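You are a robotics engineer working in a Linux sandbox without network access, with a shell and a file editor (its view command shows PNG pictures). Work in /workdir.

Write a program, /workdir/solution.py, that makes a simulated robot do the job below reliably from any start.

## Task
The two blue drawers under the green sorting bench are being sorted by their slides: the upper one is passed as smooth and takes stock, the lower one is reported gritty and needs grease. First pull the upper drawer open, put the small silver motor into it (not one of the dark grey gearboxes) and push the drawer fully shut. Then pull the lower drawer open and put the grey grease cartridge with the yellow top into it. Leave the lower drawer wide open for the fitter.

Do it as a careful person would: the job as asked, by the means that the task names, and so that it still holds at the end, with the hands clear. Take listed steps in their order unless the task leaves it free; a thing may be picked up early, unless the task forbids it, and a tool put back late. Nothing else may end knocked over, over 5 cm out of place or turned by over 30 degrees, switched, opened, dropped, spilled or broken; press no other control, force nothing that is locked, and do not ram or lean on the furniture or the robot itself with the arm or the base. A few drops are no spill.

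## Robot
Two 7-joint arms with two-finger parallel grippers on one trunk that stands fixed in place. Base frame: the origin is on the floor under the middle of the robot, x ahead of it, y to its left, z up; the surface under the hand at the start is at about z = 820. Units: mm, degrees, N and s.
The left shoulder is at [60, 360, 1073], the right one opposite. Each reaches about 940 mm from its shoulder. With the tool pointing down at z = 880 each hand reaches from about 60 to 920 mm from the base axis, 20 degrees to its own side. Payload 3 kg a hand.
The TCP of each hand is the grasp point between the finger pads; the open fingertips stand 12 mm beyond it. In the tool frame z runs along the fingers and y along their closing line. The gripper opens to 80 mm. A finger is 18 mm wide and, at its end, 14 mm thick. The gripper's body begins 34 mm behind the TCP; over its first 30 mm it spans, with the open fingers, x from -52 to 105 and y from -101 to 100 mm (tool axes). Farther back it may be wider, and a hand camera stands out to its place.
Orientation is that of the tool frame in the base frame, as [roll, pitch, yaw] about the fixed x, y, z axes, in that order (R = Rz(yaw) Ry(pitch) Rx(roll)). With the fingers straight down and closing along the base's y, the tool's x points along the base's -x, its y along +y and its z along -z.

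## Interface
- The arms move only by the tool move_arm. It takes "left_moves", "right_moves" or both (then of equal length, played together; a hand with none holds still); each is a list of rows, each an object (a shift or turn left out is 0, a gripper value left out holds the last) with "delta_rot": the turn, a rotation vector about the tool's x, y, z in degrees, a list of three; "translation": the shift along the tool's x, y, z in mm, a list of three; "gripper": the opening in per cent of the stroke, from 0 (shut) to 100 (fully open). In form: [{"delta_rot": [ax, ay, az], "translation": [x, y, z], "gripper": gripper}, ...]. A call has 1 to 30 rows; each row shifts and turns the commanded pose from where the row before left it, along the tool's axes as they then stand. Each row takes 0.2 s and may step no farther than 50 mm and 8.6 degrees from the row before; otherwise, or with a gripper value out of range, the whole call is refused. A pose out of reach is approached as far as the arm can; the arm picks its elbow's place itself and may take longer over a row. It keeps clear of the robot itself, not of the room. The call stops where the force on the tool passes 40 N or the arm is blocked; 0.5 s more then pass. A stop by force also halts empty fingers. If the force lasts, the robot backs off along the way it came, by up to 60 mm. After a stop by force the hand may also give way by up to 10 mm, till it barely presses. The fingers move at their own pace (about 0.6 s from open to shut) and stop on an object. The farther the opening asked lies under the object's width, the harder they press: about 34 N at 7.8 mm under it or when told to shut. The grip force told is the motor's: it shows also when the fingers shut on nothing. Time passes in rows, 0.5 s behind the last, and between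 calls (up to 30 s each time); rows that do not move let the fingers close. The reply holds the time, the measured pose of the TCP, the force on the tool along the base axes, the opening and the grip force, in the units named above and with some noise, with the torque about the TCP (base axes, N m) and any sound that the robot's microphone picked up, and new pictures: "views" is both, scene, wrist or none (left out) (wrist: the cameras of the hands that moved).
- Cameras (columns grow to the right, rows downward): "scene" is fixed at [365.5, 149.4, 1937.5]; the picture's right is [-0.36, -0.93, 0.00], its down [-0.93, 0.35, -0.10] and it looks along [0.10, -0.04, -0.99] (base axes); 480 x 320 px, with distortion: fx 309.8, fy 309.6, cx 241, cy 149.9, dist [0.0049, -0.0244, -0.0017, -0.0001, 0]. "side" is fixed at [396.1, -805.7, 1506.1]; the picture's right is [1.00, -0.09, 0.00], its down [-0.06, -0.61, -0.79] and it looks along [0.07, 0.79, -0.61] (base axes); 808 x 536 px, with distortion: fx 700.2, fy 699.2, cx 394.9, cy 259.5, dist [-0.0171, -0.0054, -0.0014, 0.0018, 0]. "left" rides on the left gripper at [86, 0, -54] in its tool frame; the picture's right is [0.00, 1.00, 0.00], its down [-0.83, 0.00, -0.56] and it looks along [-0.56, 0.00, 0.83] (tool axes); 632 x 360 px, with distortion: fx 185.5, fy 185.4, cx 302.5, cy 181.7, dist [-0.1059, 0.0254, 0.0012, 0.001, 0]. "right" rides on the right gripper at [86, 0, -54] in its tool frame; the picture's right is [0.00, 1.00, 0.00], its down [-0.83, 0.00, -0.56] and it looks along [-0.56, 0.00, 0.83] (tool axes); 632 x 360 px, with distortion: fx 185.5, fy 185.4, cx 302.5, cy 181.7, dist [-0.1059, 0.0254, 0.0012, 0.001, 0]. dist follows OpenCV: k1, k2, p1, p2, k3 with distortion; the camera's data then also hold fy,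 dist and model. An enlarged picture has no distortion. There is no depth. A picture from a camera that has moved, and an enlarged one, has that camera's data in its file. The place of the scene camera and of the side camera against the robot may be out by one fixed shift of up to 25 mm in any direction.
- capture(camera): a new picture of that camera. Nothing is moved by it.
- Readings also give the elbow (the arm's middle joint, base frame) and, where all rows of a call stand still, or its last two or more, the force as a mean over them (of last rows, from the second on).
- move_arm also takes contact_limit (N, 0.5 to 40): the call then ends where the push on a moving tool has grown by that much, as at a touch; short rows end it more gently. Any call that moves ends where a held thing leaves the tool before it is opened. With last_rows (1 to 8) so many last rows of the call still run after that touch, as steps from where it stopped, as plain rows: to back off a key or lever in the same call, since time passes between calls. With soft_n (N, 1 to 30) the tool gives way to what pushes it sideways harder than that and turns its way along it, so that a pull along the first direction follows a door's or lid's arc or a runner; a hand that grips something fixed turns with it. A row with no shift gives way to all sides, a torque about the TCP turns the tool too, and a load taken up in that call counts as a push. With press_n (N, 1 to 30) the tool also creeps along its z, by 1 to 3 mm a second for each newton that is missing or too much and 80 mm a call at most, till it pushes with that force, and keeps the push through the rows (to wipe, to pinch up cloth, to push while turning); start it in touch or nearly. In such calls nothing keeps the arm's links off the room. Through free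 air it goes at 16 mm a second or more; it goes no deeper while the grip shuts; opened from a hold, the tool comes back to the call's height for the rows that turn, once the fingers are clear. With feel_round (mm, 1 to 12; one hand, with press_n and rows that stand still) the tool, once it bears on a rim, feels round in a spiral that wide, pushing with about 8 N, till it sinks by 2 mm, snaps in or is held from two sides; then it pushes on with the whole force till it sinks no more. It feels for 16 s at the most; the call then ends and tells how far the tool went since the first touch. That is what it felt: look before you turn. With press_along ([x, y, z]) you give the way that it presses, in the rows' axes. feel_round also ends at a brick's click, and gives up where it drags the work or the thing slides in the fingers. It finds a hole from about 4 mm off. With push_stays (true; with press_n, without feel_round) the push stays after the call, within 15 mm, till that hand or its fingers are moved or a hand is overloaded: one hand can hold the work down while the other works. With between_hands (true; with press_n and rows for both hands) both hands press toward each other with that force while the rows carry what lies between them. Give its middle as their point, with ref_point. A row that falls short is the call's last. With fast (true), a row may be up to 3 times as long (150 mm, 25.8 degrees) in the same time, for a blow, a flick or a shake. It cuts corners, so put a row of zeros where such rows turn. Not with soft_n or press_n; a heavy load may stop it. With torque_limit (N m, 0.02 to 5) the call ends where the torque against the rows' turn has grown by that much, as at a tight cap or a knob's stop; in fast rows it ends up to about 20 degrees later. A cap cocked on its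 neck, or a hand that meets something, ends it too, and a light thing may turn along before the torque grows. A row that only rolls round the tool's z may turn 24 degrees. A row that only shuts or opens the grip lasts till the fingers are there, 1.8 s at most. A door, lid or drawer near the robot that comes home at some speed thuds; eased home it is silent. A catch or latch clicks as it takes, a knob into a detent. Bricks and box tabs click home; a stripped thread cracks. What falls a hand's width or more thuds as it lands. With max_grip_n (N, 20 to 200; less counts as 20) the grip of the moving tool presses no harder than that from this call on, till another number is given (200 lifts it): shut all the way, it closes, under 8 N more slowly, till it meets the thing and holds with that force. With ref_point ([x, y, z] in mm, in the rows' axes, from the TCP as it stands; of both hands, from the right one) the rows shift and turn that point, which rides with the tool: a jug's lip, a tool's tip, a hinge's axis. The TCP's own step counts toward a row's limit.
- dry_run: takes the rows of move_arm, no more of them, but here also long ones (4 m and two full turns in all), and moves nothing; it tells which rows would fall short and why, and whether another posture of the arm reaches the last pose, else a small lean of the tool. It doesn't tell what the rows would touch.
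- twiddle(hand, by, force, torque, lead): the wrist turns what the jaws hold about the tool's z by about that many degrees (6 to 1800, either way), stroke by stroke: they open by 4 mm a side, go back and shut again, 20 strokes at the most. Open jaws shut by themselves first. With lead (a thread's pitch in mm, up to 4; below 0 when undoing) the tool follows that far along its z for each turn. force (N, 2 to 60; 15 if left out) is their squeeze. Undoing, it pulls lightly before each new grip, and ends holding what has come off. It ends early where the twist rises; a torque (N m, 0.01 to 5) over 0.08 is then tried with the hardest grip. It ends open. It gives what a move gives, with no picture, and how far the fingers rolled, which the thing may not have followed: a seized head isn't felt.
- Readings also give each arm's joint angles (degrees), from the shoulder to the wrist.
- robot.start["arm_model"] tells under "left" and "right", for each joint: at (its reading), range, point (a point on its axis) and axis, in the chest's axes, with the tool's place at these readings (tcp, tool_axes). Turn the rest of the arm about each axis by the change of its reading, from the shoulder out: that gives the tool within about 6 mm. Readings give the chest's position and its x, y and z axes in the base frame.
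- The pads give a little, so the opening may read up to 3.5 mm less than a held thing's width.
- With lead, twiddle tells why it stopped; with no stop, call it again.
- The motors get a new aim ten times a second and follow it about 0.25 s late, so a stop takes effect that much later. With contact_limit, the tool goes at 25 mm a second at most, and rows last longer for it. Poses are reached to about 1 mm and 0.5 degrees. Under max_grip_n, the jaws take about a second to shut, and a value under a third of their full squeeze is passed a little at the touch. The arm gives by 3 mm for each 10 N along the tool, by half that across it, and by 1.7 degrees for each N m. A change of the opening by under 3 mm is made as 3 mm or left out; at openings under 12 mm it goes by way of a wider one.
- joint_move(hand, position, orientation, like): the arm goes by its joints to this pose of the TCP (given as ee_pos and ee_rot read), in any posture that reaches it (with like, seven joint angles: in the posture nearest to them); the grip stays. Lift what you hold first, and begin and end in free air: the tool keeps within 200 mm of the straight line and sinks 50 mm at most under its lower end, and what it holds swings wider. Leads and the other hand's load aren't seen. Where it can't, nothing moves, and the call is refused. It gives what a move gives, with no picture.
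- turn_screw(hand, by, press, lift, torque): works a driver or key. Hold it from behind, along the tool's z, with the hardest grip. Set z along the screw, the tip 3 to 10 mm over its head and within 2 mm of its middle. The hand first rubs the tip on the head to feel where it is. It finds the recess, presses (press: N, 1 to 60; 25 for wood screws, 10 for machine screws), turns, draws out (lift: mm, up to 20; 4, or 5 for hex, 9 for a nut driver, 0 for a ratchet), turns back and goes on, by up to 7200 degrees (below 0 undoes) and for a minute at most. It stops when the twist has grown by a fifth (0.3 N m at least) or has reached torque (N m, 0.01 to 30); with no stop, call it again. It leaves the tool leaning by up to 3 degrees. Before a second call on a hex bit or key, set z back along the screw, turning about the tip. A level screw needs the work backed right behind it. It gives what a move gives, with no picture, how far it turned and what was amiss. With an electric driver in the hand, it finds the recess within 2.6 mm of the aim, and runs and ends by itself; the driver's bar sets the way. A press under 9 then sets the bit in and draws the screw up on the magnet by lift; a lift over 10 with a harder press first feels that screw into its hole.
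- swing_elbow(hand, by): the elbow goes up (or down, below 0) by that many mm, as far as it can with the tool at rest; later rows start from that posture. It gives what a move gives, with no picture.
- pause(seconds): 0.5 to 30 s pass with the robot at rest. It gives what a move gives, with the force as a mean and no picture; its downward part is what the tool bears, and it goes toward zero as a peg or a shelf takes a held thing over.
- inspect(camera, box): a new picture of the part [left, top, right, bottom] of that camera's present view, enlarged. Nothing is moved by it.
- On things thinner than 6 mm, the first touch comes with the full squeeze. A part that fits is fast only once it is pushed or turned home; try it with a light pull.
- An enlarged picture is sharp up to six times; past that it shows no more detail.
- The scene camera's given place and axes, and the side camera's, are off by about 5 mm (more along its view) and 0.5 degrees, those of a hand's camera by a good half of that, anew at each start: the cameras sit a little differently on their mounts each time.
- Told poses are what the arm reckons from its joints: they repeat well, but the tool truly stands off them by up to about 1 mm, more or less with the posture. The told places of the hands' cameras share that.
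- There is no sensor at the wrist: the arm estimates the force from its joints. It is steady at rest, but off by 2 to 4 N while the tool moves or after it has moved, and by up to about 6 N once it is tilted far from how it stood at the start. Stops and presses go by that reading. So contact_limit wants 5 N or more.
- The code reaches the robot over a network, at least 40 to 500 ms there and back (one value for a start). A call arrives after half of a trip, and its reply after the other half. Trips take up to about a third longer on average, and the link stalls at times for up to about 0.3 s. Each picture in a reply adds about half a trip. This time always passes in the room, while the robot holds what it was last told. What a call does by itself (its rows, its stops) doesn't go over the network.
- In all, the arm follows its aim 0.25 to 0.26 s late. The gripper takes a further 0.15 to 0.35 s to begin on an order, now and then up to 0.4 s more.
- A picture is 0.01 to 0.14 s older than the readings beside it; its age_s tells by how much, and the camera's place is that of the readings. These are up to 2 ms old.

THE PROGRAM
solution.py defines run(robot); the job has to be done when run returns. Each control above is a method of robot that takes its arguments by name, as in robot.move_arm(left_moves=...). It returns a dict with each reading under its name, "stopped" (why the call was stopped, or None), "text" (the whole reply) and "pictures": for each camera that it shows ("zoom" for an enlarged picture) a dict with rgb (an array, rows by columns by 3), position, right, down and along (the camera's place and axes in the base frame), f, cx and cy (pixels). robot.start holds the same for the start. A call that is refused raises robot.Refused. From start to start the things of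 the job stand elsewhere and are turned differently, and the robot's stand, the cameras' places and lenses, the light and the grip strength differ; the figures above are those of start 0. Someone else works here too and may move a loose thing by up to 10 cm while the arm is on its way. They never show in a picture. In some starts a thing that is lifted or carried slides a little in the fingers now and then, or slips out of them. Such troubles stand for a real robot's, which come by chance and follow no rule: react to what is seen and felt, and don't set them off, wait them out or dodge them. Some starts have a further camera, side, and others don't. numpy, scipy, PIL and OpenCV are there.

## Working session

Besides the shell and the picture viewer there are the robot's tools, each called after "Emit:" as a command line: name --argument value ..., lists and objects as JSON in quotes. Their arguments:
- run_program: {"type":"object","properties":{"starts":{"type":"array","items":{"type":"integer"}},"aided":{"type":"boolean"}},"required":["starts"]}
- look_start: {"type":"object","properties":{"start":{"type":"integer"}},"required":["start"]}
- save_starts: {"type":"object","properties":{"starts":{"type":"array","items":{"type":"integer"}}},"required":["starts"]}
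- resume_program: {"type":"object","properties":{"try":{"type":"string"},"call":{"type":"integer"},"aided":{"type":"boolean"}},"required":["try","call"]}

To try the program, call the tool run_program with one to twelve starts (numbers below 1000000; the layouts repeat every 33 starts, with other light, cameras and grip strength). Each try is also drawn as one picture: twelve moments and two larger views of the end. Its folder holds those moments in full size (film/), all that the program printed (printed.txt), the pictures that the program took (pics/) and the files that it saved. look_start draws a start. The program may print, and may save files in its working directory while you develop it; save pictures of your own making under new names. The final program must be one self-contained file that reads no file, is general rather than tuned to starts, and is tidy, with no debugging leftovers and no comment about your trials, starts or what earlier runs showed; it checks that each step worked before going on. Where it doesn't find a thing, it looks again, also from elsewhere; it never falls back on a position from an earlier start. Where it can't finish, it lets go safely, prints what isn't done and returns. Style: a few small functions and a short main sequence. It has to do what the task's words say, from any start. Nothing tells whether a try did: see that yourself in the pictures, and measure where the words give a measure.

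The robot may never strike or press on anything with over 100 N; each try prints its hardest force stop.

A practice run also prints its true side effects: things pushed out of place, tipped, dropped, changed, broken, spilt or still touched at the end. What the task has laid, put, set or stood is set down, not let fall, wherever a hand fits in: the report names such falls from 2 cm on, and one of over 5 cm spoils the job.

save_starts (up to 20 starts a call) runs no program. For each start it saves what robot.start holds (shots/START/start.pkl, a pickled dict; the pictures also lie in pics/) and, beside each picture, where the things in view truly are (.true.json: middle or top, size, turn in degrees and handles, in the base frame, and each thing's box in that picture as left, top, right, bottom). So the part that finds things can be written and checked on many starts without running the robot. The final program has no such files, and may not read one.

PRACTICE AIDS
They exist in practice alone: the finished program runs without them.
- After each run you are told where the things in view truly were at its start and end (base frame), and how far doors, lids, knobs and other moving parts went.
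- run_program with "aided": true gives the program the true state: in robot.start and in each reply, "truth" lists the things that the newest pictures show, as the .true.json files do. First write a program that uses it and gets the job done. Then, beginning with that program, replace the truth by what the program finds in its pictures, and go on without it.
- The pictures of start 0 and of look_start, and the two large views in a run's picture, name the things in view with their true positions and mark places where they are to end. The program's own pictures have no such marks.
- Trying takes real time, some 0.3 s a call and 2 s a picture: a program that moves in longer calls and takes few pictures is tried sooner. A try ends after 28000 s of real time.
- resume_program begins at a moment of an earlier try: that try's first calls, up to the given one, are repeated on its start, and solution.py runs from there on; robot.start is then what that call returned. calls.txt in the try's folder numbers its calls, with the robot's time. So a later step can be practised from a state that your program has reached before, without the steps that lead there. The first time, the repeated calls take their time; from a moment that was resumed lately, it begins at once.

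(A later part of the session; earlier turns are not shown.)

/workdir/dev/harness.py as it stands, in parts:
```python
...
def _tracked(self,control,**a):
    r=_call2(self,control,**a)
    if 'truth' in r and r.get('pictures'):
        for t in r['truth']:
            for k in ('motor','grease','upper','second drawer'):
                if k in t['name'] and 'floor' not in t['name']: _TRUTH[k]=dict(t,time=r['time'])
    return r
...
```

```bash
cd /workdir; sed -i "s/dict(t,time=r\['time'\])/dict(t,time=self.readings['time'])/" dev/harness.py; cat src/*.py dev/harness.py dev/x4.py > solution.py; python -c "import solution"
```

```text
(no output)
```

Emit:
run_program --starts '[22]' --aided true

```text
start 22: the program ran to its end; ended at 455 s after 274 calls; force stops 0; side effects: grease spare was dropped, not set down; grease cartridge was let fall 12 cm into its place; picture: runs/008_start22/film.png
truly, at the start (base frame, mm): sorting bench upper drawer middle [786.0, 334.0, 680.0], slid to 0.0 (shut 0.0, open 416.0); pinion motor middle [938.0, 179.0, 841.0], turned 148.0 degrees; sorting bench second drawer middle [786.0, 334.0, 547.0], slid to 0.0 (shut 0.0, open 416.0); grease cartridge middle [590.0, 259.0, 865.0], turned 157.0 degrees; parts tray middle [822.0, 186.0, 828.0], turned -45.0 degrees
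truly, at the end (base frame, mm): sorting bench upper drawer middle [786.0, 334.0, 680.0], slid to 0.0 (shut 0.0, open 416.0); pinion motor middle [943.0, 270.0, 659.0], turned 22.0 degrees; sorting bench second drawer middle [501.0, 48.0, 547.0], slid to 403.5 (shut 0.0, open 416.0); grease cartridge middle [496.0, 48.0, 532.0], turned 17.0 degrees; sorting bench second drawer floor top [556.0, 103.0, 514.0], turned -45.0 degrees
truly, parts that move: sorting bench upper drawer slides from 0 (shut) to 416 (open) mm: 0 at the start, 0 to 336.5 on the way, 0 at the end; sorting bench second drawer slides from 0 (shut) to 416 (open) mm: 0 at the start, 0 to 403.5 on the way, 403.5 at the end
```

```bash
cd /workdir; cat > dev/lg.sh <<'E'
for d in "$@"; do echo "== $d"; grep -E '^(FIND|TOSS|STUCK|>> (still_there|pick_up|take_hold) False|>> set_down)|REFUS|left the' $d/x_log.txt | sed 's/q\[[^]]*\]//; s/stopped in row.*left the tool.*/SLIP/; s/\.0\b//g; s/, /,/g' | cut -c1-140; done
E
sh dev/lg.sh runs/008_start22
```

```text
== runs/008_start22
FIND 001_grease_230 [150,160,820] -> ([39.9,85.5,872],820,None) true ([40,86.2,865],0,112,4.2) 0.1s
FIND 002_grease_50 [40,86,820] -> ([41.1,85.6,872],820,None) true ([40,86.2,865],0,112,6.1) 0.0s
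FIND 003_motor_230 [150,-40,820] -> ([231.3,-217,837.5],822,None) true ([230.9,-215.6,841],0,103,48) 0.1s
FIND 004_motor_50 [231,-217,820] -> ([230.1,-217.3,837.5],822,None) true ([230.9,-215.6,841],0,103,58.8) 0.0s
TOSS motor [ 230. -218.  876.]
FIND 005_motor_230 [150,-240,820] -> ([230.1,-219.6,837.5],822,None) true ([230.9,-218.5,841],0,103,84.8) 0.1s
FIND 006_motor_50 [230,-220,820] -> ([229.9,-219.3,837.5],822,None) true ([230.9,-218.5,841],0,103,87) 0.0s
TOSS motor [ 140. -148.  916.]
FIND 007_motor_230 [150,-240,820] -> ([87.7,-140.2,837.5],822,309) true ([87.7,-137.1,837],106,-131,117) 0.2s
FIND 008_motor_50 [88,-140,820] -> ([92.3,-137.4,837.5],822,324) true ([87.7,-137.1,837],106,-131,120.7) 0.2s
TOSS motor [-144.   -0.  787.]
FIND 009_motor_230 [-168,0,648] -> ([-36.7,-159.4,651],648,270) true ([-38.1,-156,659],90,-23,154.9) 0.2s
FIND 010_motor_50 [-37,-159,648] -> ([-32.5,-161.6,651],648,273) true ([-38.1,-156,659],90,-23,159.9) 0.2s
FIND 011_grease_230 [150,-40,820] -> ([39.3,87.3,872],820,None) true ([40,86.2,865],0,112,260.3) 0.1s
FIND 012_grease_50 [39,87,820] -> ([41,85.6,872],820,None) true ([40,86.2,865],0,112,264.2) 0.0s
TOSS grease cartridge [-178.    0.  709.]
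FIND 013_grease_230 [-202,0,514] -> ([-181.8,-14.8,566.5],514.5,None) true ([-180.9,-15.9,559],0,73,306.1) 0.1s
FIND 014_grease_50 [-182,-15,514] -> ([-181.6,-14.3,566.5],514.5,None) true ([-180.9,-15.9,559],0,73,308) 0.0s
TOSS grease cartridge [-177.   -1.  634.]
FIND 015_grease_230 [-202,0,514] -> ([-181.6,20.9,519.5],514.5,48) true ([-171.1,15.2,532],90,-212,346.9) 1.0s
FIND 016_grease_50 [-182,21,514] -> ([-133.4,32.3,519.5],514.5,60) true ([-171.1,15.2,532],90,-212,350.4) 0.5s
   371.1 move_ l b[-146.6,19.1,561.6] F[-1,1,1] w0 g34.7  SLIP
FIND 017_grease_230 [-202,0,514] -> ([-176.1,-2.9,519.5],514.5,48) true ([-166,-6.6,532],90,-213,375.4) 1.1s
FIND 018_grease_50 [-176,-3,514] -> ([-167.5,-9.9,519.5],514.5,56) true ([-166,-6.6,532],90,-213,378.1) 0.6s
TOSS grease cartridge [-178.    0.  586.]
FIND 019_grease_230 [-202,0,514] -> ([-223.1,23,519.5],514.5,52) true ([-225.6,29.9,532],90,-38,396.7) 0.9s
FIND 020_grease_50 [-223,23,514] -> ([-230.9,29.2,519.5],514.5,52) true ([-225.6,29.9,532],90,-38,399.4) 0.5s
TOSS grease cartridge [-177.   -1.  586.]
FIND 021_grease_230 [-202,0,514] -> ([-237.9,39.7,519.5],514.5,52) true ([-241.9,46,532],90,-34,420.6) 1.0s
FIND 022_grease_50 [-238,40,514] -> ([-239,41.7,519.5],514.5,56) true ([-241.9,46,532],90,-34,423.3) 0.5s
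>> set_down True
FIND 023_grease_230 [-202,0,514] -> ([-181.6,2.4,519.5],514.5,64) true ([-175.3,2.5,532],90,-28,447.6) 1.0s
FIND 024_grease_50 [-182,2,514] -> ([-176.2,-0.2,519.5],514.5,64) true ([-175.3,2.5,532],90,-28,450.4) 0.5s
```

```bash
cd /workdir && ls -la . src dev runs | head -120 && wc -l src/*.py
```

```text
.:
total 84
drwxr-xr-x  8 agent agent  4096 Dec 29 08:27 .
drwxr-xr-x 22 root  root   4096 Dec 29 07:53 ..
drwxr-xr-x  2 agent agent  4096 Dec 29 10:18 dev
drwxr-xr-x  2 agent agent  4096 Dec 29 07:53 pics
drwxr-xr-x 18 agent agent  4096 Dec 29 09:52 runs
drwxr-xr-x 35 agent agent  4096 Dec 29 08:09 shots
-rw-r--r--  1 agent agent 50329 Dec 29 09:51 solution.py
drwxr-xr-x  2 agent agent  4096 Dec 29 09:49 src
drwxr-xr-x  3 agent agent  4096 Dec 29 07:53 start0

dev:
total 16852
drwxr-xr-x 2 agent agent    4096 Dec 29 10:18 .
drwxr-xr-x 8 agent agent    4096 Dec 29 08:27 ..
-rw-r--r-- 1 agent agent     929 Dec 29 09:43 a1.py
-rw-r--r-- 1 agent agent  368493 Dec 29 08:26 b_17left.png
-rw-r--r-- 1 agent agent  598202 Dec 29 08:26 b_17side.png
-rw-r--r-- 1 agent agent  692959 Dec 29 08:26 b_30side.png
-rw-r--r-- 1 agent agent  711499 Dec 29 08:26 b_4side.png
-rw-r--r-- 1 agent agent  777558 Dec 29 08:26 b_7side.png
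-rw-r--r-- 1 agent agent  677574 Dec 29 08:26 b_8side.png
-rw-r--r-- 1 agent agent  357965 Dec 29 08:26 b_9right.png
-rw-r--r-- 1 agent agent  604289 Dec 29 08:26 b_9side.png
-rw-r--r-- 1 agent agent     233 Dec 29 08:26 boxes.txt
-rw-r--r-- 1 agent agent     579 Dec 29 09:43 c1.py
-rw-r--r-- 1 agent agent    3001 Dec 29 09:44 c2.py
-rw-r--r-- 1 agent agent    1831 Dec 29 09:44 c3.py
-rw-r--r-- 1 agent agent     893 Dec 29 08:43 common.py
-rw-r--r-- 1 agent agent    2276 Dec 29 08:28 f1.py
-rw-r--r-- 1 agent agent     779 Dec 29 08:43 f2.py
-rw-r--r-- 1 agent agent    1259 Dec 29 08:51 f3.py
-rw-r--r-- 1 agent agent     916 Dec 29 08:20 fkcheck.py
-rw-r--r-- 1 agent agent    1644 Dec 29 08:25 g1.py
-rw-r--r-- 1 agent agent    1340 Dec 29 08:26 g2.py
-rw-r--r-- 1 agent agent    1864 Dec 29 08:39 g3.py
-rw-r--r-- 1 agent agent    1274 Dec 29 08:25 geo.py
-rw-r--r-- 1 agent agent    3062 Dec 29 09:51 harness.py
-rw-r--r-- 1 agent agent    2173 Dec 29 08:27 k1.py
-rw-r--r-- 1 agent agent     248 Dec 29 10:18 lg.sh
-rw-r--r-- 1 agent agent    1870 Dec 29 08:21 lib0.py
-rw-r--r-- 1 agent agent 3729308 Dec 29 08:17 m1.png
-rw-r--r-- 1 agent agent 3537701 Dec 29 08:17 m2.png
-rw-r--r-- 1 agent agent 2206095 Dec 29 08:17 m3.png
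-rw-r--r-- 1 agent agent     574 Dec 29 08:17 mont.py
-rw-r--r-- 1 agent agent  165622 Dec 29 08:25 o0.png
-rw-r--r-- 1 agent agent  164967 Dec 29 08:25 o1.png
-rw-r--r-- 1 agent agent  170491 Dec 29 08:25 o9.png
-rw-r--r-- 1 agent agent  573829 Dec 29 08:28 ov1.png
-rw-r--r-- 1 agent agent  661062 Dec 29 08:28 ov4.png
-rw-r--r-- 1 agent agent  220297 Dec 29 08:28 ov6.png
-rw-r--r-- 1 agent agent  557149 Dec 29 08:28 ov9.png
-rw-r--r-- 1 agent agent     516 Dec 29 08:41 p1.py
-rw-r--r-- 1 agent agent    1137 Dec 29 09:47 p2.py
-rw-r--r-- 1 agent agent     514 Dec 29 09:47 pics.py
-rw-r--r-- 1 agent agent     669 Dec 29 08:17 summ.py
-rw-r--r-- 1 agent agent     448 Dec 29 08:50 summ2.py
-rw-r--r-- 1 agent agent  312807 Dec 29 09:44 t.png
-rw-r--r-- 1 agent agent     786 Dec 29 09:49 t1.py
-rw-r--r-- 1 agent agent     630 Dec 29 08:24 tile.py
-rw-r--r-- 1 agent agent    2241 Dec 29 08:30 x2.py
-rw-r--r-- 1 agent agent    3329 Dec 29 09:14 x3.py
-rw-r--r-- 1 agent agent    1757 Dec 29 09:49 x4.py

runs:
total 72
drwxr-xr-x 18 agent agent 4096 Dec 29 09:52 .
drwxr-xr-x  8 agent agent 4096 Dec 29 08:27 ..
drwxr-xr-x  4 agent agent 4096 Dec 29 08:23 003_start1
drwxr-xr-x  4 agent agent 4096 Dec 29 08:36 004_start1
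drwxr-xr-x  4 agent agent 4096 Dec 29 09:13 005_start0
drwxr-xr-x  4 agent agent 4096 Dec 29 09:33 006_start14
drwxr-xr-x  4 agent agent 4096 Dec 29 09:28 006_start17
drwxr-xr-x  4 agent agent 4096 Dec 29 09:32 006_start18
drwxr-xr-x  4 agent agent 4096 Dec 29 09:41 006_start2
drwxr-xr-x  4 agent agent 4096 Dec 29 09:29 006_start22
drwxr-xr-x  4 agent agent 4096 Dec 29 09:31 006_start28
drwxr-xr-x  4 agent agent 4096 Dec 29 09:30 006_start5
drwxr-xr-x  4 agent agent 4096 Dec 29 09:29 006_start9
drwxr-xr-x  4 agent agent 4096 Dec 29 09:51 007_start15
drwxr-xr-x  4 agent agent 4096 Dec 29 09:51 007_start22
drwxr-xr-x  4 agent agent 4096 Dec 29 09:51 007_start27
drwxr-xr-x  4 agent agent 4096 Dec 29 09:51 007_start8
drwxr-xr-x  4 agent agent 4096 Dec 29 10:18 008_start22

src:
total 68
drwxr-xr-x 2 agent agent 4096 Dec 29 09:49 .
drwxr-xr-x 8 agent agent 4096 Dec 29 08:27 ..
-rw-r--r-- 1 agent agent  197 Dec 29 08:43 00_head.py
-rw-r--r-- 1 agent agent 6859 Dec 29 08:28 10_kin.py
-rw-r--r-- 1 agent agent 3509 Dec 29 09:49 20_room.py
-rw-r--r-- 1 agent agent 6028 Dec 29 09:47 25_see.py
-rw-r--r-- 1 agent agent 5455 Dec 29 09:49 27_things.py
-rw-r--r-- 1 agent agent 7627 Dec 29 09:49 30_rig.py
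-rw-r--r-- 1 agent agent 7527 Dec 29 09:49 40_plan.py
-rw-r--r-- 1 agent agent 2350 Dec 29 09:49 50_look.py
-rw-r--r-- 1 agent agent 2880 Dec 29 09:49 60_drawers.py
-rw-r--r-- 1 agent agent 3078 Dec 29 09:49 70_stow.py
   10 src/00_head.py
  131 src/10_kin.py
   71 src/20_room.py
  111 src/25_see.py
   86 src/27_things.py
  172 src/30_rig.py
  141 src/40_plan.py
   45 src/50_look.py
   66 src/60_drawers.py
   69 src/70_stow.py
  902 total
```

```bash
cd /workdir && cat src/00_head.py src/10_kin.py src/20_room.py src/25_see.py
```

```text
import collections
import functools
import itertools

import cv2
import numpy as np
from scipy import ndimage
from scipy.spatial.distance import cdist
from scipy.spatial.transform import Rotation

# ---------------------------------------------------------------- the arms

HANDS = ("left", "right")
UP = np.array([0.0, 0.0, 1.0])
SHOULDER = {"left": np.array([60.0, 360.0, 1073.0]), "right": np.array([60.0, -360.0, 1073.0])}
LINKS = [(0, 0, 0), (0, 0, -90), (0, 316, 90), (82.5, 0, 90), (-82.5, 384, -90), (0, 0, 90), (88, 0, 90)]
TOOL = np.array([[-1.0, 0, 0, 0], [0, -1, 0, 0], [0, 0, 1, 207], [0, 0, 0, 1]])
# Joint angles here (q) are SIGN * reading + ZERO, in degrees.
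SIGN = {"left": np.array([-1, 1, -1, -1, -1, -1, -1]), "right": np.array([1, 1, 1, -1, 1, -1, 1])}
ZERO = np.array([0, 0, 0, 0, 0, 180, 0])
RANGE = np.array([[-164, 164], [-99, 99], [-164, 164], [6, 174], [-164, 164], [-33, 179], [-209, 119]])

# The right arm as balls: link (7 is the tool), centre in that link's frame, radius. The left is its mirror image.
BALLS = np.array(
    [(0, 0, y, z, 64) for y, z in ((-75, 0), (-25, 0), (-25, -70), (0, -130), (0, -190), (0, -255))]
    + [(1, 0, y, z, 63) for y, z in ((0, 25), (0, 75), (-65, 35), (-120, 5), (-170, 0))]
    + [(2, x, y, z, 59) for x, y, z in ((0, 0, -95), (15, 8, -55), (50, 30, -25), (82, 20, 0), (82, 60, 0))]
    + [(3, x, y, z, 59) for x, y, z in ((0, 0, 20), (0, 0, 60), (-40, 35, 30), (-75, 65, 5), (-82, 105, 0))]
    + [(4, 0, y, z, r) for y, z, r in ((0, -230, 59), (25, -190, 54), (55, -155, 44), (76, -120, 38),
                                       (86, -85, 38), (88, -48, 42), (84, 0, 53), (45, 0, 54))]
    + [(5, x, y, z, r) for x, y, z, r in ((0, 0, 5, 53), (45, 12, 5, 53), (88, 42, 0, 50), (88, 5, 0, 48),
                                          (88, -32, 0, 48))]
    + [(7, 0, 0, -135, 48)] + [(7, x, -62, -123, 30) for x in (-14, 14)]
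    + [(7, 0, y, -94, 34) for y in range(-72, 73, 24)] + [(7, 0, y, -59, 25) for y in range(-80, 81, 20)]
    + [(7, x, y, -44, 10) for x in (-10, 10) for y in (-91, -60, -30, 0, 30, 60, 91)]
    + [(7, -40, y, z, 14) for y in (-9, 9) for z in (-52, -74, -96)]
    + [(7, x, y, z, 16) for y in (-9, 9) for x, z in ((91, -54), (76, -66), (96, -70), (50, -82))],
    float)
LINK, RADIUS = BALLS[:, 0].astype(int), BALLS[:, 4]
CENTRES = {"right": BALLS[:, 1:4],
           "left": BALLS[:, 1:4] * np.where(np.isin(LINK, (1, 3, 5))[:, None], (1, 1, -1), (1, -1, 1))}
FOLDS = np.nonzero((LINK[:, None] - LINK >= 4) | ((LINK[:, None] == 7) & (LINK == 4) & (BALLS[:, 3] < -100)))


def unit(v):
    return v / np.linalg.norm(v, axis=-1, keepdims=True)


def turn(axis, degrees):
    return Rotation.from_rotvec(np.radians(degrees) * np.asarray(axis, float)).as_matrix()


def link_step(i, degrees):
    """The frame of link i in the frame of the link before it, for an array of joint angles."""
    a, d, twist = LINKS[i]
    ct, st = np.cos(np.radians(twist)), np.sin(np.radians(twist))
    c, s = np.cos(np.radians(degrees)), np.sin(np.radians(degrees))
    step = np.zeros(np.shape(degrees) + (4, 4))
    step[..., :3, 0] = np.stack([c, s * ct, s * st], -1)
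    step[..., :3, 1] = np.stack([-s, c * ct, c * st], -1)
    step[..., 2] = 0, -st, ct, 0
    step[..., 3] = a, -d * st, d * ct, 1
    return step


def link_frames(hand, q):
    """The frames of the seven links and the tool, for each posture in q."""
    q = np.atleast_2d(q)
    frames = [link_step(0, q[:, 0])]
    frames[0][:, :3, 3] += SHOULDER[hand]
    for i in range(1, 7):
        frames.append(frames[-1] @ link_step(i, q[:, i]))
    return np.stack(frames + [frames[-1] @ TOOL], 1)


def balls(hand, frames):
    own = frames[:, LINK]
    return (own[..., :3, :3] @ CENTRES[hand][..., None])[..., 0] + own[..., :3, 3]


def joint_room(hand, q):
    """Degrees left to the nearest joint end."""
    reading = (q - ZERO) * SIGN[hand]
    return np.minimum(reading - RANGE[:, 0], RANGE[:, 1] - reading).min(-1)


def postures(hand, pos, rot, step=4.0):
    """Postures that put the tool at this pose, sampled over the last joint's angle."""
    q7 = SIGN[hand][6] * np.tile(np.arange(*RANGE[6], step), 2)
    flange = rot @ TOOL[:3, :3]
    rot6 = flange @ link_step(6, q7)[:, :3, :3].transpose(0, 2, 1)
    wrist = pos - TOOL[2, 3] * rot[:, 2] - LINKS[6][0] * rot6[:, :, 0]
    back = np.einsum("nji,nj->ni", rot6, SHOULDER[hand] - wrist)
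    upper, fore, crank = LINKS[2][1], LINKS[4][1], LINKS[3][0]
    l1, l2 = np.hypot(upper, crank), np.hypot(fore, crank)
    with np.errstate(invalid="ignore"):
        bend = np.arccos(((back ** 2).sum(1) - l1 ** 2 - l2 ** 2) / (2 * l1 * l2))
        q4 = -bend - np.arctan(crank / upper) - np.arctan(crank / fore)
        across = crank - crank * np.cos(q4) - upper * np.sin(q4)
        along = crank * np.sin(q4) - upper * np.cos(q4) - fore
        branch = np.repeat([1, -1], len(q7) // 2)
        q6 = np.arctan2(back[:, 0], back[:, 1]) + branch * np.arccos(along / np.hypot(back[:, 0], back[:, 1]))
    q5 = np.arctan2(back[:, 2] / across, (back[:, 0] * np.cos(q6) - back[:, 1] * np.sin(q6)) / across)
    q4, q5, q6 = np.degrees(q4), np.degrees(q5), np.degrees(q6) % 360
    rot3 = rot6 @ (link_step(3, q4) @ link_step(4, q5) @ link_step(5, q6))[:, :3, :3].transpose(0, 2, 1)
    found = []
    for s in (1, -1):
        q123 = np.degrees([np.arctan2(s * rot3[:, 1, 2], s * rot3[:, 0, 2]),
                           s * np.arccos(np.clip(rot3[:, 2, 2], -1, 1)),
                           np.arctan2(s * rot3[:, 2, 1], -s * rot3[:, 2, 0])])
        found.append(np.column_stack([*q123, q4, q5, q6, q7]))
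    q = np.vstack(found)
    return q[joint_room(hand, q) > 0]


def follow(hand, q, pos, rot):
    """Bring the postures q to a pose nearby with the least joint motion; also tells which got there."""
    for i in range(4):
        frames = link_frames(hand, q)
        tool = frames[:, 7]
        spin = np.cross(tool[:, :3, :3], np.broadcast_to(rot, (len(q), 3, 3)), axis=1).sum(2) / 2
        error = np.hstack([(pos - tool[:, :3, 3]) / 300, spin])
        if i == 3:
            return q, np.abs(error).max(1) < 0.002
        axes = frames[:, :7, :3, 2]
        jac = np.concatenate([np.cross(axes, tool[:, None, :3, 3] - frames[:, :7, :3, 3]) / 300, axes], 2)
        push = np.linalg.solve(jac.transpose(0, 2, 1) @ jac + 1e-4 * np.eye(6), error[..., None])
        q = q + np.degrees(jac @ push)[..., 0]


def tool_axes(heading, tilt, roll=0):
    """Fingers tilted from straight down toward a heading; at roll 0 the camera is on the near side."""
    return turn(UP, heading) @ turn((0, 1, 0), -tilt) @ np.diag([-1.0, 1, -1]) @ turn(UP, roll)


def between(a, b, step=20.0, degrees=4.0):
    """Poses along the straight way from pose a to pose b, without a itself."""
    spin = Rotation.from_matrix(a[1].T @ b[1]).as_rotvec(degrees=True)
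    n = int(np.ceil(max(np.linalg.norm(b[0] - a[0]) / step, np.linalg.norm(spin) / degrees, 1)))
    return [(a[0] + (b[0] - a[0]) * t, a[1] @ turn(spin, t)) for t in np.arange(1, n + 1) / n]

# ---------------------------------------------------------------- the room

# Bench coordinates: into the bench from the shut handles, to the left of their middle, height.
BENCH_Z, TRAY_RIM, EDGE, MAT_EDGE, MAT_END = 820, 836, 10, 17, 245
UPPER, LOWER = 0, 1
HANDLE_Z = (704, 570.5)
FRONT, HALF_WIDTH, WALL, TRAVEL = 36, 213, 203, 416
WALL_TOP, FLOOR = 46, -56  # heights from the drawer's handle
FURNITURE = [
    ((-3000, -3000, 0), (3000, 3000, 380)),  # the arms stay well off the floor
    ((EDGE, -3000, 790), (800, 3000, BENCH_Z)),  # top
    ((60, -400, BENCH_Z), (600, 320, TRAY_RIM)),  # wherever the tray may lie
    ((FRONT, -225, 495), (520, 225, 790)),  # drawer case
    ((EDGE, 225, 0), (110, 400, 790)),  # legs
    ((350, -860, 820), (720, -400, 990)), ((100, -1500, 820), (480, -950, 1080)),  # bin and carton to the right
    ((110, 370, 820), (330, 530, 895)), ((100, 650, 820), (480, 1100, 1060)),  # bin and carton to the left
    ((580, -1500, 1130), (950, 1500, 1400)),  # shelf
    ((-1600, -1200, 0), (-930, -200, 1800)), ((-1500, -100, 0), (-1000, 700, 800))]  # across the aisle
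# The robot's own plate, pedestal and mast, in the base frame.
PLATE = ((-215, -505, 680), (152, 505, 740))
TRUNK = [PLATE, ((-80, -80, 0), (80, 80, 700)), ((-200, -35, 740), (-130, 35, 1700)),
         ((-220, -70, 1450), (-30, 70, 1750))]
MOVING = LINK >= 2
SPARE = np.where(LINK == 7, 0, 10)


def box_gap(points, boxes):
    """Distance from each point to the nearest box; below 0 inside one."""
    boxes = np.array(boxes, float)
    out = np.maximum(boxes[:, 0] - points[..., None, :], points[..., None, :] - boxes[:, 1])
    return (np.linalg.norm(np.maximum(out, 0), axis=-1) + np.minimum(out.max(-1), 0)).min(-1)


def drawer_boxes(drawer, out):
    """Handle, front, side walls and floor of a drawer that is out by so much."""
    z, face = HANDLE_Z[drawer], FRONT - out
    return [((-5 - out, -62, z - 5), (face, 62, z + 5)),
            ((face, -HALF_WIDTH, z - 66), (face + 18, HALF_WIDTH, z + 64)),
            ((face, -WALL - 3, z - 66), (FRONT, -WALL + 3, z + WALL_TOP)),
            ((face, WALL - 3, z - 66), (FRONT, WALL + 3, z + WALL_TOP)),
            ((face, -WALL, z - 66), (FRONT, WALL, z + FLOOR))]


class Bench:
    """Where the bench stands, how far its drawers are out, and what loose things stand on it."""

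    def __init__(self, origin, heading):
        self.origin, self.heading, self.axes = np.array([*origin[:2], 0.0]), heading, turn(UP, heading)
        self.out = [0.0, 0.0]
        self.loose = {}

    def to_base(self, point):
        return self.origin + np.asarray(point, float) @ self.axes.T

    def from_base(self, point):
        return (point - self.origin) @ self.axes

    def boxes(self):
        return (FURNITURE + drawer_boxes(UPPER, self.out[UPPER]) + drawer_boxes(LOWER, self.out[LOWER])
                + list(self.loose.values()))


    def shows(self, places, floor, picture):
        """Which places lie over the bench top or over a drawer's floor at that height, in the camera's sight."""
        v, u = places[..., 0], places[..., 1]
        if floor == BENCH_Z:
            return (v > EDGE) & (v < 600) & (u > -400) & (u < 360)
        drawer = UPPER if floor > HANDLE_Z[LOWER] else LOWER
        eye = self.from_base(picture["position"])
        under_edge = v + (eye[0] - v) * (BENCH_Z - 15 - places[..., 2]) / (eye[2] - places[..., 2]) < EDGE
        return (v > FRONT + 18 - self.out[drawer]) & (np.abs(u) < WALL - 3) & under_edge
# ---------------------------------------------------------------- seeing

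CAMERA = np.array([86.0, 0.0, -54.0])  # in the tool's frame
PAD, PAD_SPAN = np.array([9.0, 0.0, -4.1]), 98.1  # midway between the open pads' outer corners, and their distance


def project(picture, points):
    """Pixels of points in the base frame; those that are not in the picture get -1."""
    local = (points - picture["position"]) @ np.array([picture["right"], picture["down"], picture["along"]]).T
    depth = np.maximum(local[..., 2], 1e-3)
    x, y = local[..., 0] / depth, local[..., 1] / depth
    k1, k2, p1, p2, k3 = picture.get("dist", np.zeros(5))
    r2 = x * x + y * y
    radial = 1 + r2 * (k1 + r2 * (k2 + r2 * k3))
    column = picture["cx"] + picture["f"] * (x * radial + 2 * p1 * x * y + p2 * (r2 + 2 * x * x))
    row = picture["cy"] + picture.get("fy", picture["f"]) * (y * radial + p1 * (r2 + 2 * y * y) + 2 * p2 * x * y)
    rows, columns = picture["rgb"].shape[:2]
    seen = (r2 < 5) & (column >= 0) & (column <= columns - 1) & (row >= 0) & (row <= rows - 1)
    return np.where(seen[..., None], np.stack([column, row], -1), -1)


def colours_at(picture, points):
    """The colours at a grid of points in the base frame, and which of them are in the picture."""
    pixels = project(picture, points).astype(np.float32)
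    rgb = picture["rgb"].astype(np.float32)
    return cv2.remap(rgb, pixels[..., 0], pixels[..., 1], cv2.INTER_LINEAR), pixels[..., 0] >= 0


def camera_shift(picture, rot):
    """How far a hand's camera sits off its told place, in tool axes, from where the open fingers' pads show."""
    corners = []
    for side in (-1, 1):
        places = np.stack(np.meshgrid(PAD[0], side * np.arange(30, 62, 0.1), np.arange(-24, 20, 0.1)), -1)[:, 0]
        grey = colours_at(picture, picture["position"] + (places - CAMERA) @ rot.T)[0].min(-1)
        outward, forward = (ndimage.gaussian_filter(np.log(grey + 40), 6, order=o) for o in ((1, 0), (0, 1)))
        straight = sum(np.roll(outward, -t, 1) for t in range(20, 110, 10))
        slanted = sum(np.roll(outward - forward, (t, t), (0, 1)) for t in range(10, 60, 10))
        marks = np.maximum(straight, 0) * slanted
        corners.append(places[marks >= 0.95 * marks.max()].mean(0))
    span = corners[1] - corners[0]
    shift = PAD - CAMERA - PAD_SPAN / span[1] * (np.mean(corners, 0) - CAMERA)
    return shift if abs(span[2]) < 2 and np.abs(shift).max() < 12 else np.zeros(3)


def level_view(picture, bench, middle, reach, scale):
    """The picture laid onto a level patch round a point (bench coordinates), at so many mm a cell.

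    Gives the colours, which cells the camera sees, and each cell's place."""
    spans = [c + np.arange(-r, r + scale / 2, scale) for c, r in zip(middle, np.broadcast_to(reach, 2))]
    places = np.stack(np.meshgrid(*spans, [middle[2]], indexing="ij"), -1)[:, :, 0]
    return *colours_at(picture, bench.to_base(places)), places


def is_green(colours):
    red, green, blue = np.moveaxis(ndimage.gaussian_filter(colours, (1, 1, 0)), -1, 0)
    return (green > 1.3 * red + 4) & (green > blue + 2)


def find_edge(pictures):
    """The bench's heading and a point on the front edge of its green mat, or None."""
    mat, border, inward = [], [], []
    for picture in pictures:
        colours, seen, places = level_view(picture, Bench((0, 0), 0), (500, 0, BENCH_Z), (700, 900), 3)
        green = is_green(colours)
        slope = np.stack([ndimage.gaussian_filter(green * 1.0, 3, order=o) for o in ((1, 0), (0, 1))], -1)
        rim = green & ~ndimage.binary_erosion(green) & ndimage.binary_erosion(seen, iterations=6)
        rim &= np.linalg.norm(slope, axis=-1) > 0.08
        mat.append(places[green][::20, :2])
        border.append(places[rim][:, :2])
        inward.append(unit(slope[rim]))
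    mat, border, inward = np.vstack(mat), np.vstack(border), np.vstack(inward)
    support, line = 100, None
    for heading in np.arange(-100, 100, 0.5):
        normal = turn(UP, heading)[:2, 0]
        facing = border[inward @ normal > 0.9]
        counts = ndimage.uniform_filter1d(np.histogram(facing @ normal, np.arange(150, 1200, 2))[0] * 7.0, 7)
        distance = 151 + 2 * counts.argmax()
        if counts.max() > support and (mat @ normal < distance - 30).mean() < 0.05:
            support, line = counts.max(), (normal, facing[np.abs(facing @ normal - distance) < 9])
    if line is None:
        return None
    dx, dy, x, y = cv2.fitLine(line[1].astype(np.float32), cv2.DIST_HUBER, 2, 0.01, 0.001).ravel().tolist()
    normal = np.array([dy, -dx]) * np.sign(line[0] @ (dy, -dx))
    return np.degrees(np.arctan2(normal[1], normal[0])), np.array([x, y, 0])


def handle_marks(picture, bench, middle, reach):
    """For each place in a level patch, how much it looks like the middle of a bright handle bar."""
    colours, seen, places = level_view(picture, bench, middle, np.add(reach, (20, 130)), 1.0)
    shine = np.log(ndimage.gaussian_filter(colours[..., 0], (2.5, 2)) + 25)
    ridge = np.clip(shine - np.maximum(np.roll(shine, 13, 0), np.roll(shine, -13, 0)), 0, 1)
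    ridge *= ndimage.minimum_filter(seen, (35, 9))
    beyond = ndimage.uniform_filter1d(ndimage.maximum_filter1d(ridge, 7, 0), 40, 1)
    marks = ndimage.uniform_filter1d(ridge, 118, 1) - (np.roll(beyond, 85, 1) + np.roll(beyond, -85, 1)) / 2
    return marks[20:-20, 130:-130], places[20:-20, 130:-130]


def find_bench(pictures):
    """The bench, from the edge of its mat and the two shut handles under it, or None."""
    edge = find_edge(pictures)
    if edge is None:
        return None
    bench = Bench(edge[1] - MAT_EDGE * turn(UP, edge[0])[:, 0], edge[0])
    votes = 0
    for picture, z in itertools.product(pictures, HANDLE_Z):
        marks, places = handle_marks(picture, bench, (0, 0, z), (22, 800))
        votes = votes + ndimage.gaussian_filter1d(np.maximum(marks.max(0), 0), 4)
    if votes.max() < 0.7:
        return None
    return Bench(bench.to_base((0, places[0, votes.argmax(), 1], 0)), edge[0])
```

```bash
cd /workdir && cat src/27_things.py src/30_rig.py
```

```text
# ---------------------------------------------------------------- finding the motor and the cartridge

# Where the fingertips go (bench coordinates), the height of the underside, and the heading if it lies, else None.
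Sighting = collections.namedtuple("Sighting", "grip base axis")
Kind = collections.namedtuple("Kind", "name find width height")


def yellow_spot(picture, bench, middle, reach, floor, radius):
    """The middle of the plainest round yellow spot of about this radius in a level patch, or None."""
    colours, seen, places = level_view(picture, bench, middle, reach + 2 * radius + 8, 1.0)
    red, green, blue = np.moveaxis(colours, -1, 0)
    yellow = np.maximum(np.minimum(red, 1.25 * green) - blue, 0) / (red + green + blue + 40) * (red > 0.95 * green)
    yellow = ndimage.gaussian_filter(yellow * seen, 1.5)
    far = round(1.3 * radius + 7)
    apart = np.hypot(*np.mgrid[-far:far + 1, -far:far + 1])
    marks = cv2.erode(yellow, np.uint8(apart < radius - 3)) - cv2.dilate(yellow, np.uint8(np.abs(apart - far) < 0.6))
    marks *= bench.shows(places, floor, picture) & (np.abs(places - middle).max(-1) <= reach)
    if marks.max() < 0.05:
        return None
    near = np.linalg.norm(places - places.reshape(-1, 3)[marks.argmax()], axis=-1) < far
    return places[near & (yellow > yellow[near].max() / 2)].mean(0)


def sighting(picture, bench, place, floor, axis, width, tips):
    """A thing that is to be gripped with the fingertips so high over the floor, or over the tray where that is."""
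    colours, seen, places = level_view(picture, bench, (*place[:2], floor), width / 2 + 32, 1.0)
    away = places[..., :2] - place[:2]
    away = np.linalg.norm(away, axis=-1) if axis is None else np.abs(away @ turn(UP, axis)[:2, 1])
    round_it = seen & (away > width / 2 + 8) & (places[..., 0] > MAT_EDGE + 5) & (places[..., 1] < MAT_END - 5)
    if floor == BENCH_Z and (round_it & ~is_green(colours)).sum() > 0.1 * round_it.sum():
        return Sighting(np.array([*place[:2], max(floor + tips, TRAY_RIM + 1.5)]), floor + 2, axis)
    return Sighting(np.array([*place[:2], floor + tips]), floor, axis)


def find_motor(picture, bench, middle, reach):
    """The motor, by its brass pinion and the silver body round or beside it."""
    floor = middle[2]
    pinion = yellow_spot(picture, bench, (*middle[:2], floor + 35), reach, floor, 4)
    if pinion is None:
        return None
    colours, _, places = level_view(picture, bench, pinion - 8 * UP, 40, 0.5)
    shine, away = colours.min(-1), (places - pinion)[..., :2]
    silver = np.clip(shine / (np.median(shine) + 15) - 1.1, 0, 0.2) * 5
    if silver[np.abs(np.linalg.norm(away, axis=-1) - 8) < 2.5].mean() > 0.6:
        return sighting(picture, bench, pinion, floor, None, MOTOR.width, 8)
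    pinion = pinion + (pinion - bench.from_base(picture["position"])) * 21 / (picture["position"][2] - pinion[2])
    colours, _, places = level_view(picture, bench, pinion, 40, 0.5)
    shade = np.log(ndimage.gaussian_filter(colours, (1, 1, 0)) + 25)
    odd = np.minimum(np.abs(shade - ndimage.median_filter(shade[::8, ::8], (1, 1, 1)).reshape(-1, 3).mean(0)).max(-1), 0.3)
    bodies = [(np.abs((places - pinion) @ turn(UP, axis) - (19.5, 0, 0)).max(-1) < 12) for axis in range(0, 360, 3)]
    axis = 3 * np.argmax([odd[body].mean() for body in bodies])
    return sighting(picture, bench, pinion + 19.5 * turn(UP, axis)[:, 0], floor, axis, MOTOR.width, 3)


def oblong_marks(picture, bench, middle, reach, axis):
    """For each place in a level patch, how much it looks like the middle of a grey oblong lying along a heading."""
    scale, turned = 1.0 if reach < 100 else 2.0, Bench(bench.to_base(middle), bench.heading + axis)
    colours, seen, places = level_view(picture, turned, (0, 0, middle[2]), reach + 55, scale)
    shade, sizes = np.log(colours + 25), np.round(np.array([CARTRIDGE.height, CARTRIDGE.width]) / scale).astype(int)
    edges = []
    for k, order in enumerate(((1, 0, 0), (0, 1, 0))):
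        slope = ndimage.gaussian_filter(shade, (1.3, 1.3, 0), order=order)
        edge = np.abs(ndimage.uniform_filter1d(slope, round(0.8 * sizes[1 - k]), 1 - k)).max(-1)
        edges += [np.roll(np.tanh(edge / 0.04), side * (sizes[k] // 2), k) for side in (-1, 1)]
    grey = ndimage.uniform_filter(1.0 * (seen & ~is_green(colours)), 0.8 * sizes)
    return np.prod(edges, 0) ** 0.25 * grey ** 2, bench.from_base(turned.to_base(places))


def find_cartridge(picture, bench, middle, reach):
    """The cartridge: by its yellow top where it stands, by its outline where it lies."""
    floor = middle[2]
    top = yellow_spot(picture, bench, (*middle[:2], floor + CARTRIDGE.height - 3), reach, floor, 14)
    if top is not None:
        return sighting(picture, bench, top, floor, None, CARTRIDGE.width, CARTRIDGE.height - 38)
    best, middle = (0.6, None, None), np.array([*middle[:2], floor + CARTRIDGE.width / 2])
    for axis in range(0, 180, 4):
        marks, places = oblong_marks(picture, bench, middle, reach, axis)
        marks *= bench.shows(places, floor, picture) & (np.linalg.norm(places - middle, axis=-1) <= reach)
        if marks.max() > best[0]:
            best = marks.max(), places.reshape(-1, 3)[marks.argmax()], axis
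    return None if best[1] is None else sighting(picture, bench, best[1], floor, best[2], CARTRIDGE.width, 5)


MOTOR = Kind("motor", find_motor, 24.3, 37)
CARTRIDGE = Kind("grease cartridge", find_cartridge, 35.5, 90)
# ---------------------------------------------------------------- moving

PARKED = {hand: SIGN[hand] * (-10, -18, 0, 100, 0, 98, -10) + ZERO for hand in HANDS}


class Stuck(Exception):
    """A step of the job that could not be done."""


class Rig:
    """The robot with its latest readings, and the bench as far as it is known."""

    def __init__(self, robot):
        self.robot, self.readings, self.bench = robot, dict(robot.start), None
        self.random = np.random.default_rng(0)
        self.shifts = {hand: camera_shift(robot.start["pictures"][hand], self.pose(hand)[1]) for hand in HANDS}

    def call(self, control, **arguments):
        reply = getattr(self.robot, control)(**arguments)
        self.readings.update(reply)
        return reply

    def pose(self, hand):
        angles = self.readings[hand + "_ee_rot"]
        return np.array(self.readings[hand + "_ee_pos"]), Rotation.from_euler("xyz", angles, degrees=True).as_matrix()

    def posture(self, hand):
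        return SIGN[hand] * self.readings[hand + "_joint angles"] + ZERO

    def width(self, hand):
        return self.readings[hand + "_width"]

    def corrected(self, hand, picture):
        """A picture from a hand's camera, with that camera's true place."""
        return dict(picture, position=picture["position"] + self.pose(hand)[1] @ self.shifts[hand])


def other(hand):
    return HANDS[1 - HANDS.index(hand)]


def clearance(rig, hand, q, fingers=False, beside=None):
    """For each posture, the least gap between the arm and the room, the trunk, itself and the other arm.

    The other arm counts as parked unless its posture is given."""
    frames = link_frames(hand, q)
    centres = balls(hand, frames)
    i, j = FOLDS
    folded = np.linalg.norm(centres[:, i] - centres[:, j], axis=-1) - RADIUS[i] - RADIUS[j] - 5
    centres, radius = centres[:, MOVING], (RADIUS + SPARE)[MOVING]
    if fingers:
        tips = frames[:, 7:, :3, 3] + np.array([[-40], [0], [40]]) * frames[:, 7:, :3, 1] - 5 * frames[:, 7:, :3, 2]
        centres, radius = np.hstack([centres, tips]), np.r_[radius, 20, 20, 20]
    gaps = np.minimum(box_gap(rig.bench.from_base(centres), rig.bench.boxes()), box_gap(centres, TRUNK) - 10)
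    rest = balls(other(hand), link_frames(other(hand), PARKED[other(hand)] if beside is None else beside))[0]
    apart = cdist(centres.reshape(-1, 3), rest) - RADIUS - 20
    gaps = np.minimum(gaps, apart.min(1).reshape(gaps.shape))
    return np.minimum((gaps - radius).min(1), folded.min(1))


def rehearse(rig, hand, q, margin, poses, least, fingers=False):
    """Take the postures q through the poses as the arm would, dropping those whose margin falls under least.

    A margin is the worst of gap, joint room and joint speed so far. Gives who is left, where, and their margins."""
    left = np.arange(len(q))
    for pose in poses:
        if not len(left):
            break
        new, reached = follow(hand, q, *pose)
        ease = np.minimum(2 * joint_room(hand, new) - 4, 36 - 2 * np.abs(new - q).max(1))
        margin = np.minimum(np.minimum(margin, ease), clearance(rig, hand, new, fingers))
        keep = reached & (margin >= least)
        left, q, margin = left[keep], new[keep], margin[keep]
    return left, q, margin


def entries(rig, hand, pose, step=6.0):
    """The postures at a pose in free air that the arm can travel to, and their margins."""
    q = postures(hand, *pose, step)
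    q = q[joint_room(hand, q) > 4]
    margin = clearance(rig, hand, q, fingers=True) if len(q) else np.zeros(0)
    return q[margin > 8], np.full((margin > 8).sum(), 25.0)


def effort(rig, hand, q):
    """How far the postures lie from the present one and from the easy parked one, in units of margin."""
    return (np.abs(q - rig.posture(hand)).sum(-1) + np.abs(q - PARKED[hand]).sum(-1)) / 120


def find_route(rig, hand, goal):
    """A chain of postures from the present one to the goal whose straight joint moves all stay clear."""
    ends = np.array([rig.posture(hand), goal])
    gap = functools.partial(clearance, rig, hand, fingers=True, beside=rig.posture(other(hand)))
    slack = np.minimum(gap(ends) - 2, 30)

    def free(a, b):
        q = np.linspace(a, b, int(np.abs(b - a).max() / 2) + 2)
        needed = np.minimum((slack + cdist(q, ends, "chebyshev")).min(1), 30)
        return all((gap(q[k::4]) >= needed[k::4]).all() for k in range(min(4, len(q))))

    def shortened(route):
        skip = next(k for k in range(len(route) - 1, 0, -1) if k == 1 or free(route[0], route[k]))
        return [route[0]] + (shortened(route[skip:]) if skip < len(route) - 1 else [route[-1]])

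    def straightened(route):
        for _ in range(4):
            route = [q for a, b in itertools.pairwise(route) for q in np.linspace(a, b, 5)[:-1]] + [route[-1]]
            route = shortened(route[::-1])
        return route

    if free(*ends):
        return list(ends)
    trees = [[[ends[0]]], [[ends[1]]]]
    for attempt in range(1500):
        grown, opposite = trees[attempt % 2], trees[1 - attempt % 2]
        aim = ends[0] + rig.random.random() * (ends[1] - ends[0]) + rig.random.normal(0, 20 + attempt / 20, 7)
        branch = min(grown, key=lambda b: np.abs(b[-1] - aim).sum())
        aim = branch[-1] + (aim - branch[-1]) * min(1, 35 / np.abs(aim - branch[-1]).max())
        if joint_room(hand, aim) < 4 or not free(branch[-1], aim):
            continue
        grown.append(branch + [aim])
        meeting = min(opposite, key=lambda b: np.abs(b[-1] - aim).sum())
        if free(aim, meeting[-1]):
            route = grown[-1] + meeting[::-1]
            return straightened(route[::-1] if attempt % 2 else route)
    return None


def swing(rig, hand, goal):
    """Move an arm by its joints to a posture, round whatever is in the way. Tells whether it got there."""
    if np.abs(goal - rig.posture(hand)).max() < 4:
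        return True
    route = find_route(rig, hand, goal)
    if route is None:
        return False
    for a, b in itertools.pairwise(route):
        for q in np.linspace(a, b, int(np.abs(b - a).max() / 45) + 2)[1:]:
            tool = link_frames(hand, q)[0, 7]
            try:
                reply = rig.call("joint_move", hand=hand, position=tool[:3, 3].tolist(),
                                 orientation=Rotation.from_matrix(tool[:3, :3]).as_euler("xyz", degrees=True).tolist(),
                                 like=((q - ZERO) * SIGN[hand]).tolist())
            except rig.robot.Refused:
                return False
            if reply["stopped"]:
                return False
    return True


def travel(rig, hand, goal):
    """Park the other arm and bring this one to a posture."""
    return swing(rig, other(hand), PARKED[other(hand)]) and swing(rig, hand, goal)


def rows_along(start, poses):
    return [{"translation": (a[1].T @ (b[0] - a[0])).tolist(),
             "delta_rot": Rotation.from_matrix(a[1].T @ b[1]).as_rotvec(degrees=True).tolist()}
            for a, b in itertools.pairwise([start] + poses)]


def glide(rig, hand, *corners, step=25.0, **options):
    """Move the tool in straight lines through some poses. Tells whether it went there without a stop."""
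    start = rig.pose(hand)
    poses = [pose for a, b in itertools.pairwise([start, *corners]) for pose in between(a, b, step, step / 4) + [b]]
    rows = rows_along(start, poses[:-1])
    return not any(rig.call("move_arm", **{hand + "_moves": rows[k:k + 30]}, **options)["stopped"]
                   for k in range(0, len(rows), 30))


def set_jaws(rig, hand, width):
    rig.call("move_arm", **{hand + "_moves": [{"gripper": width / 0.8}, {}]})
```

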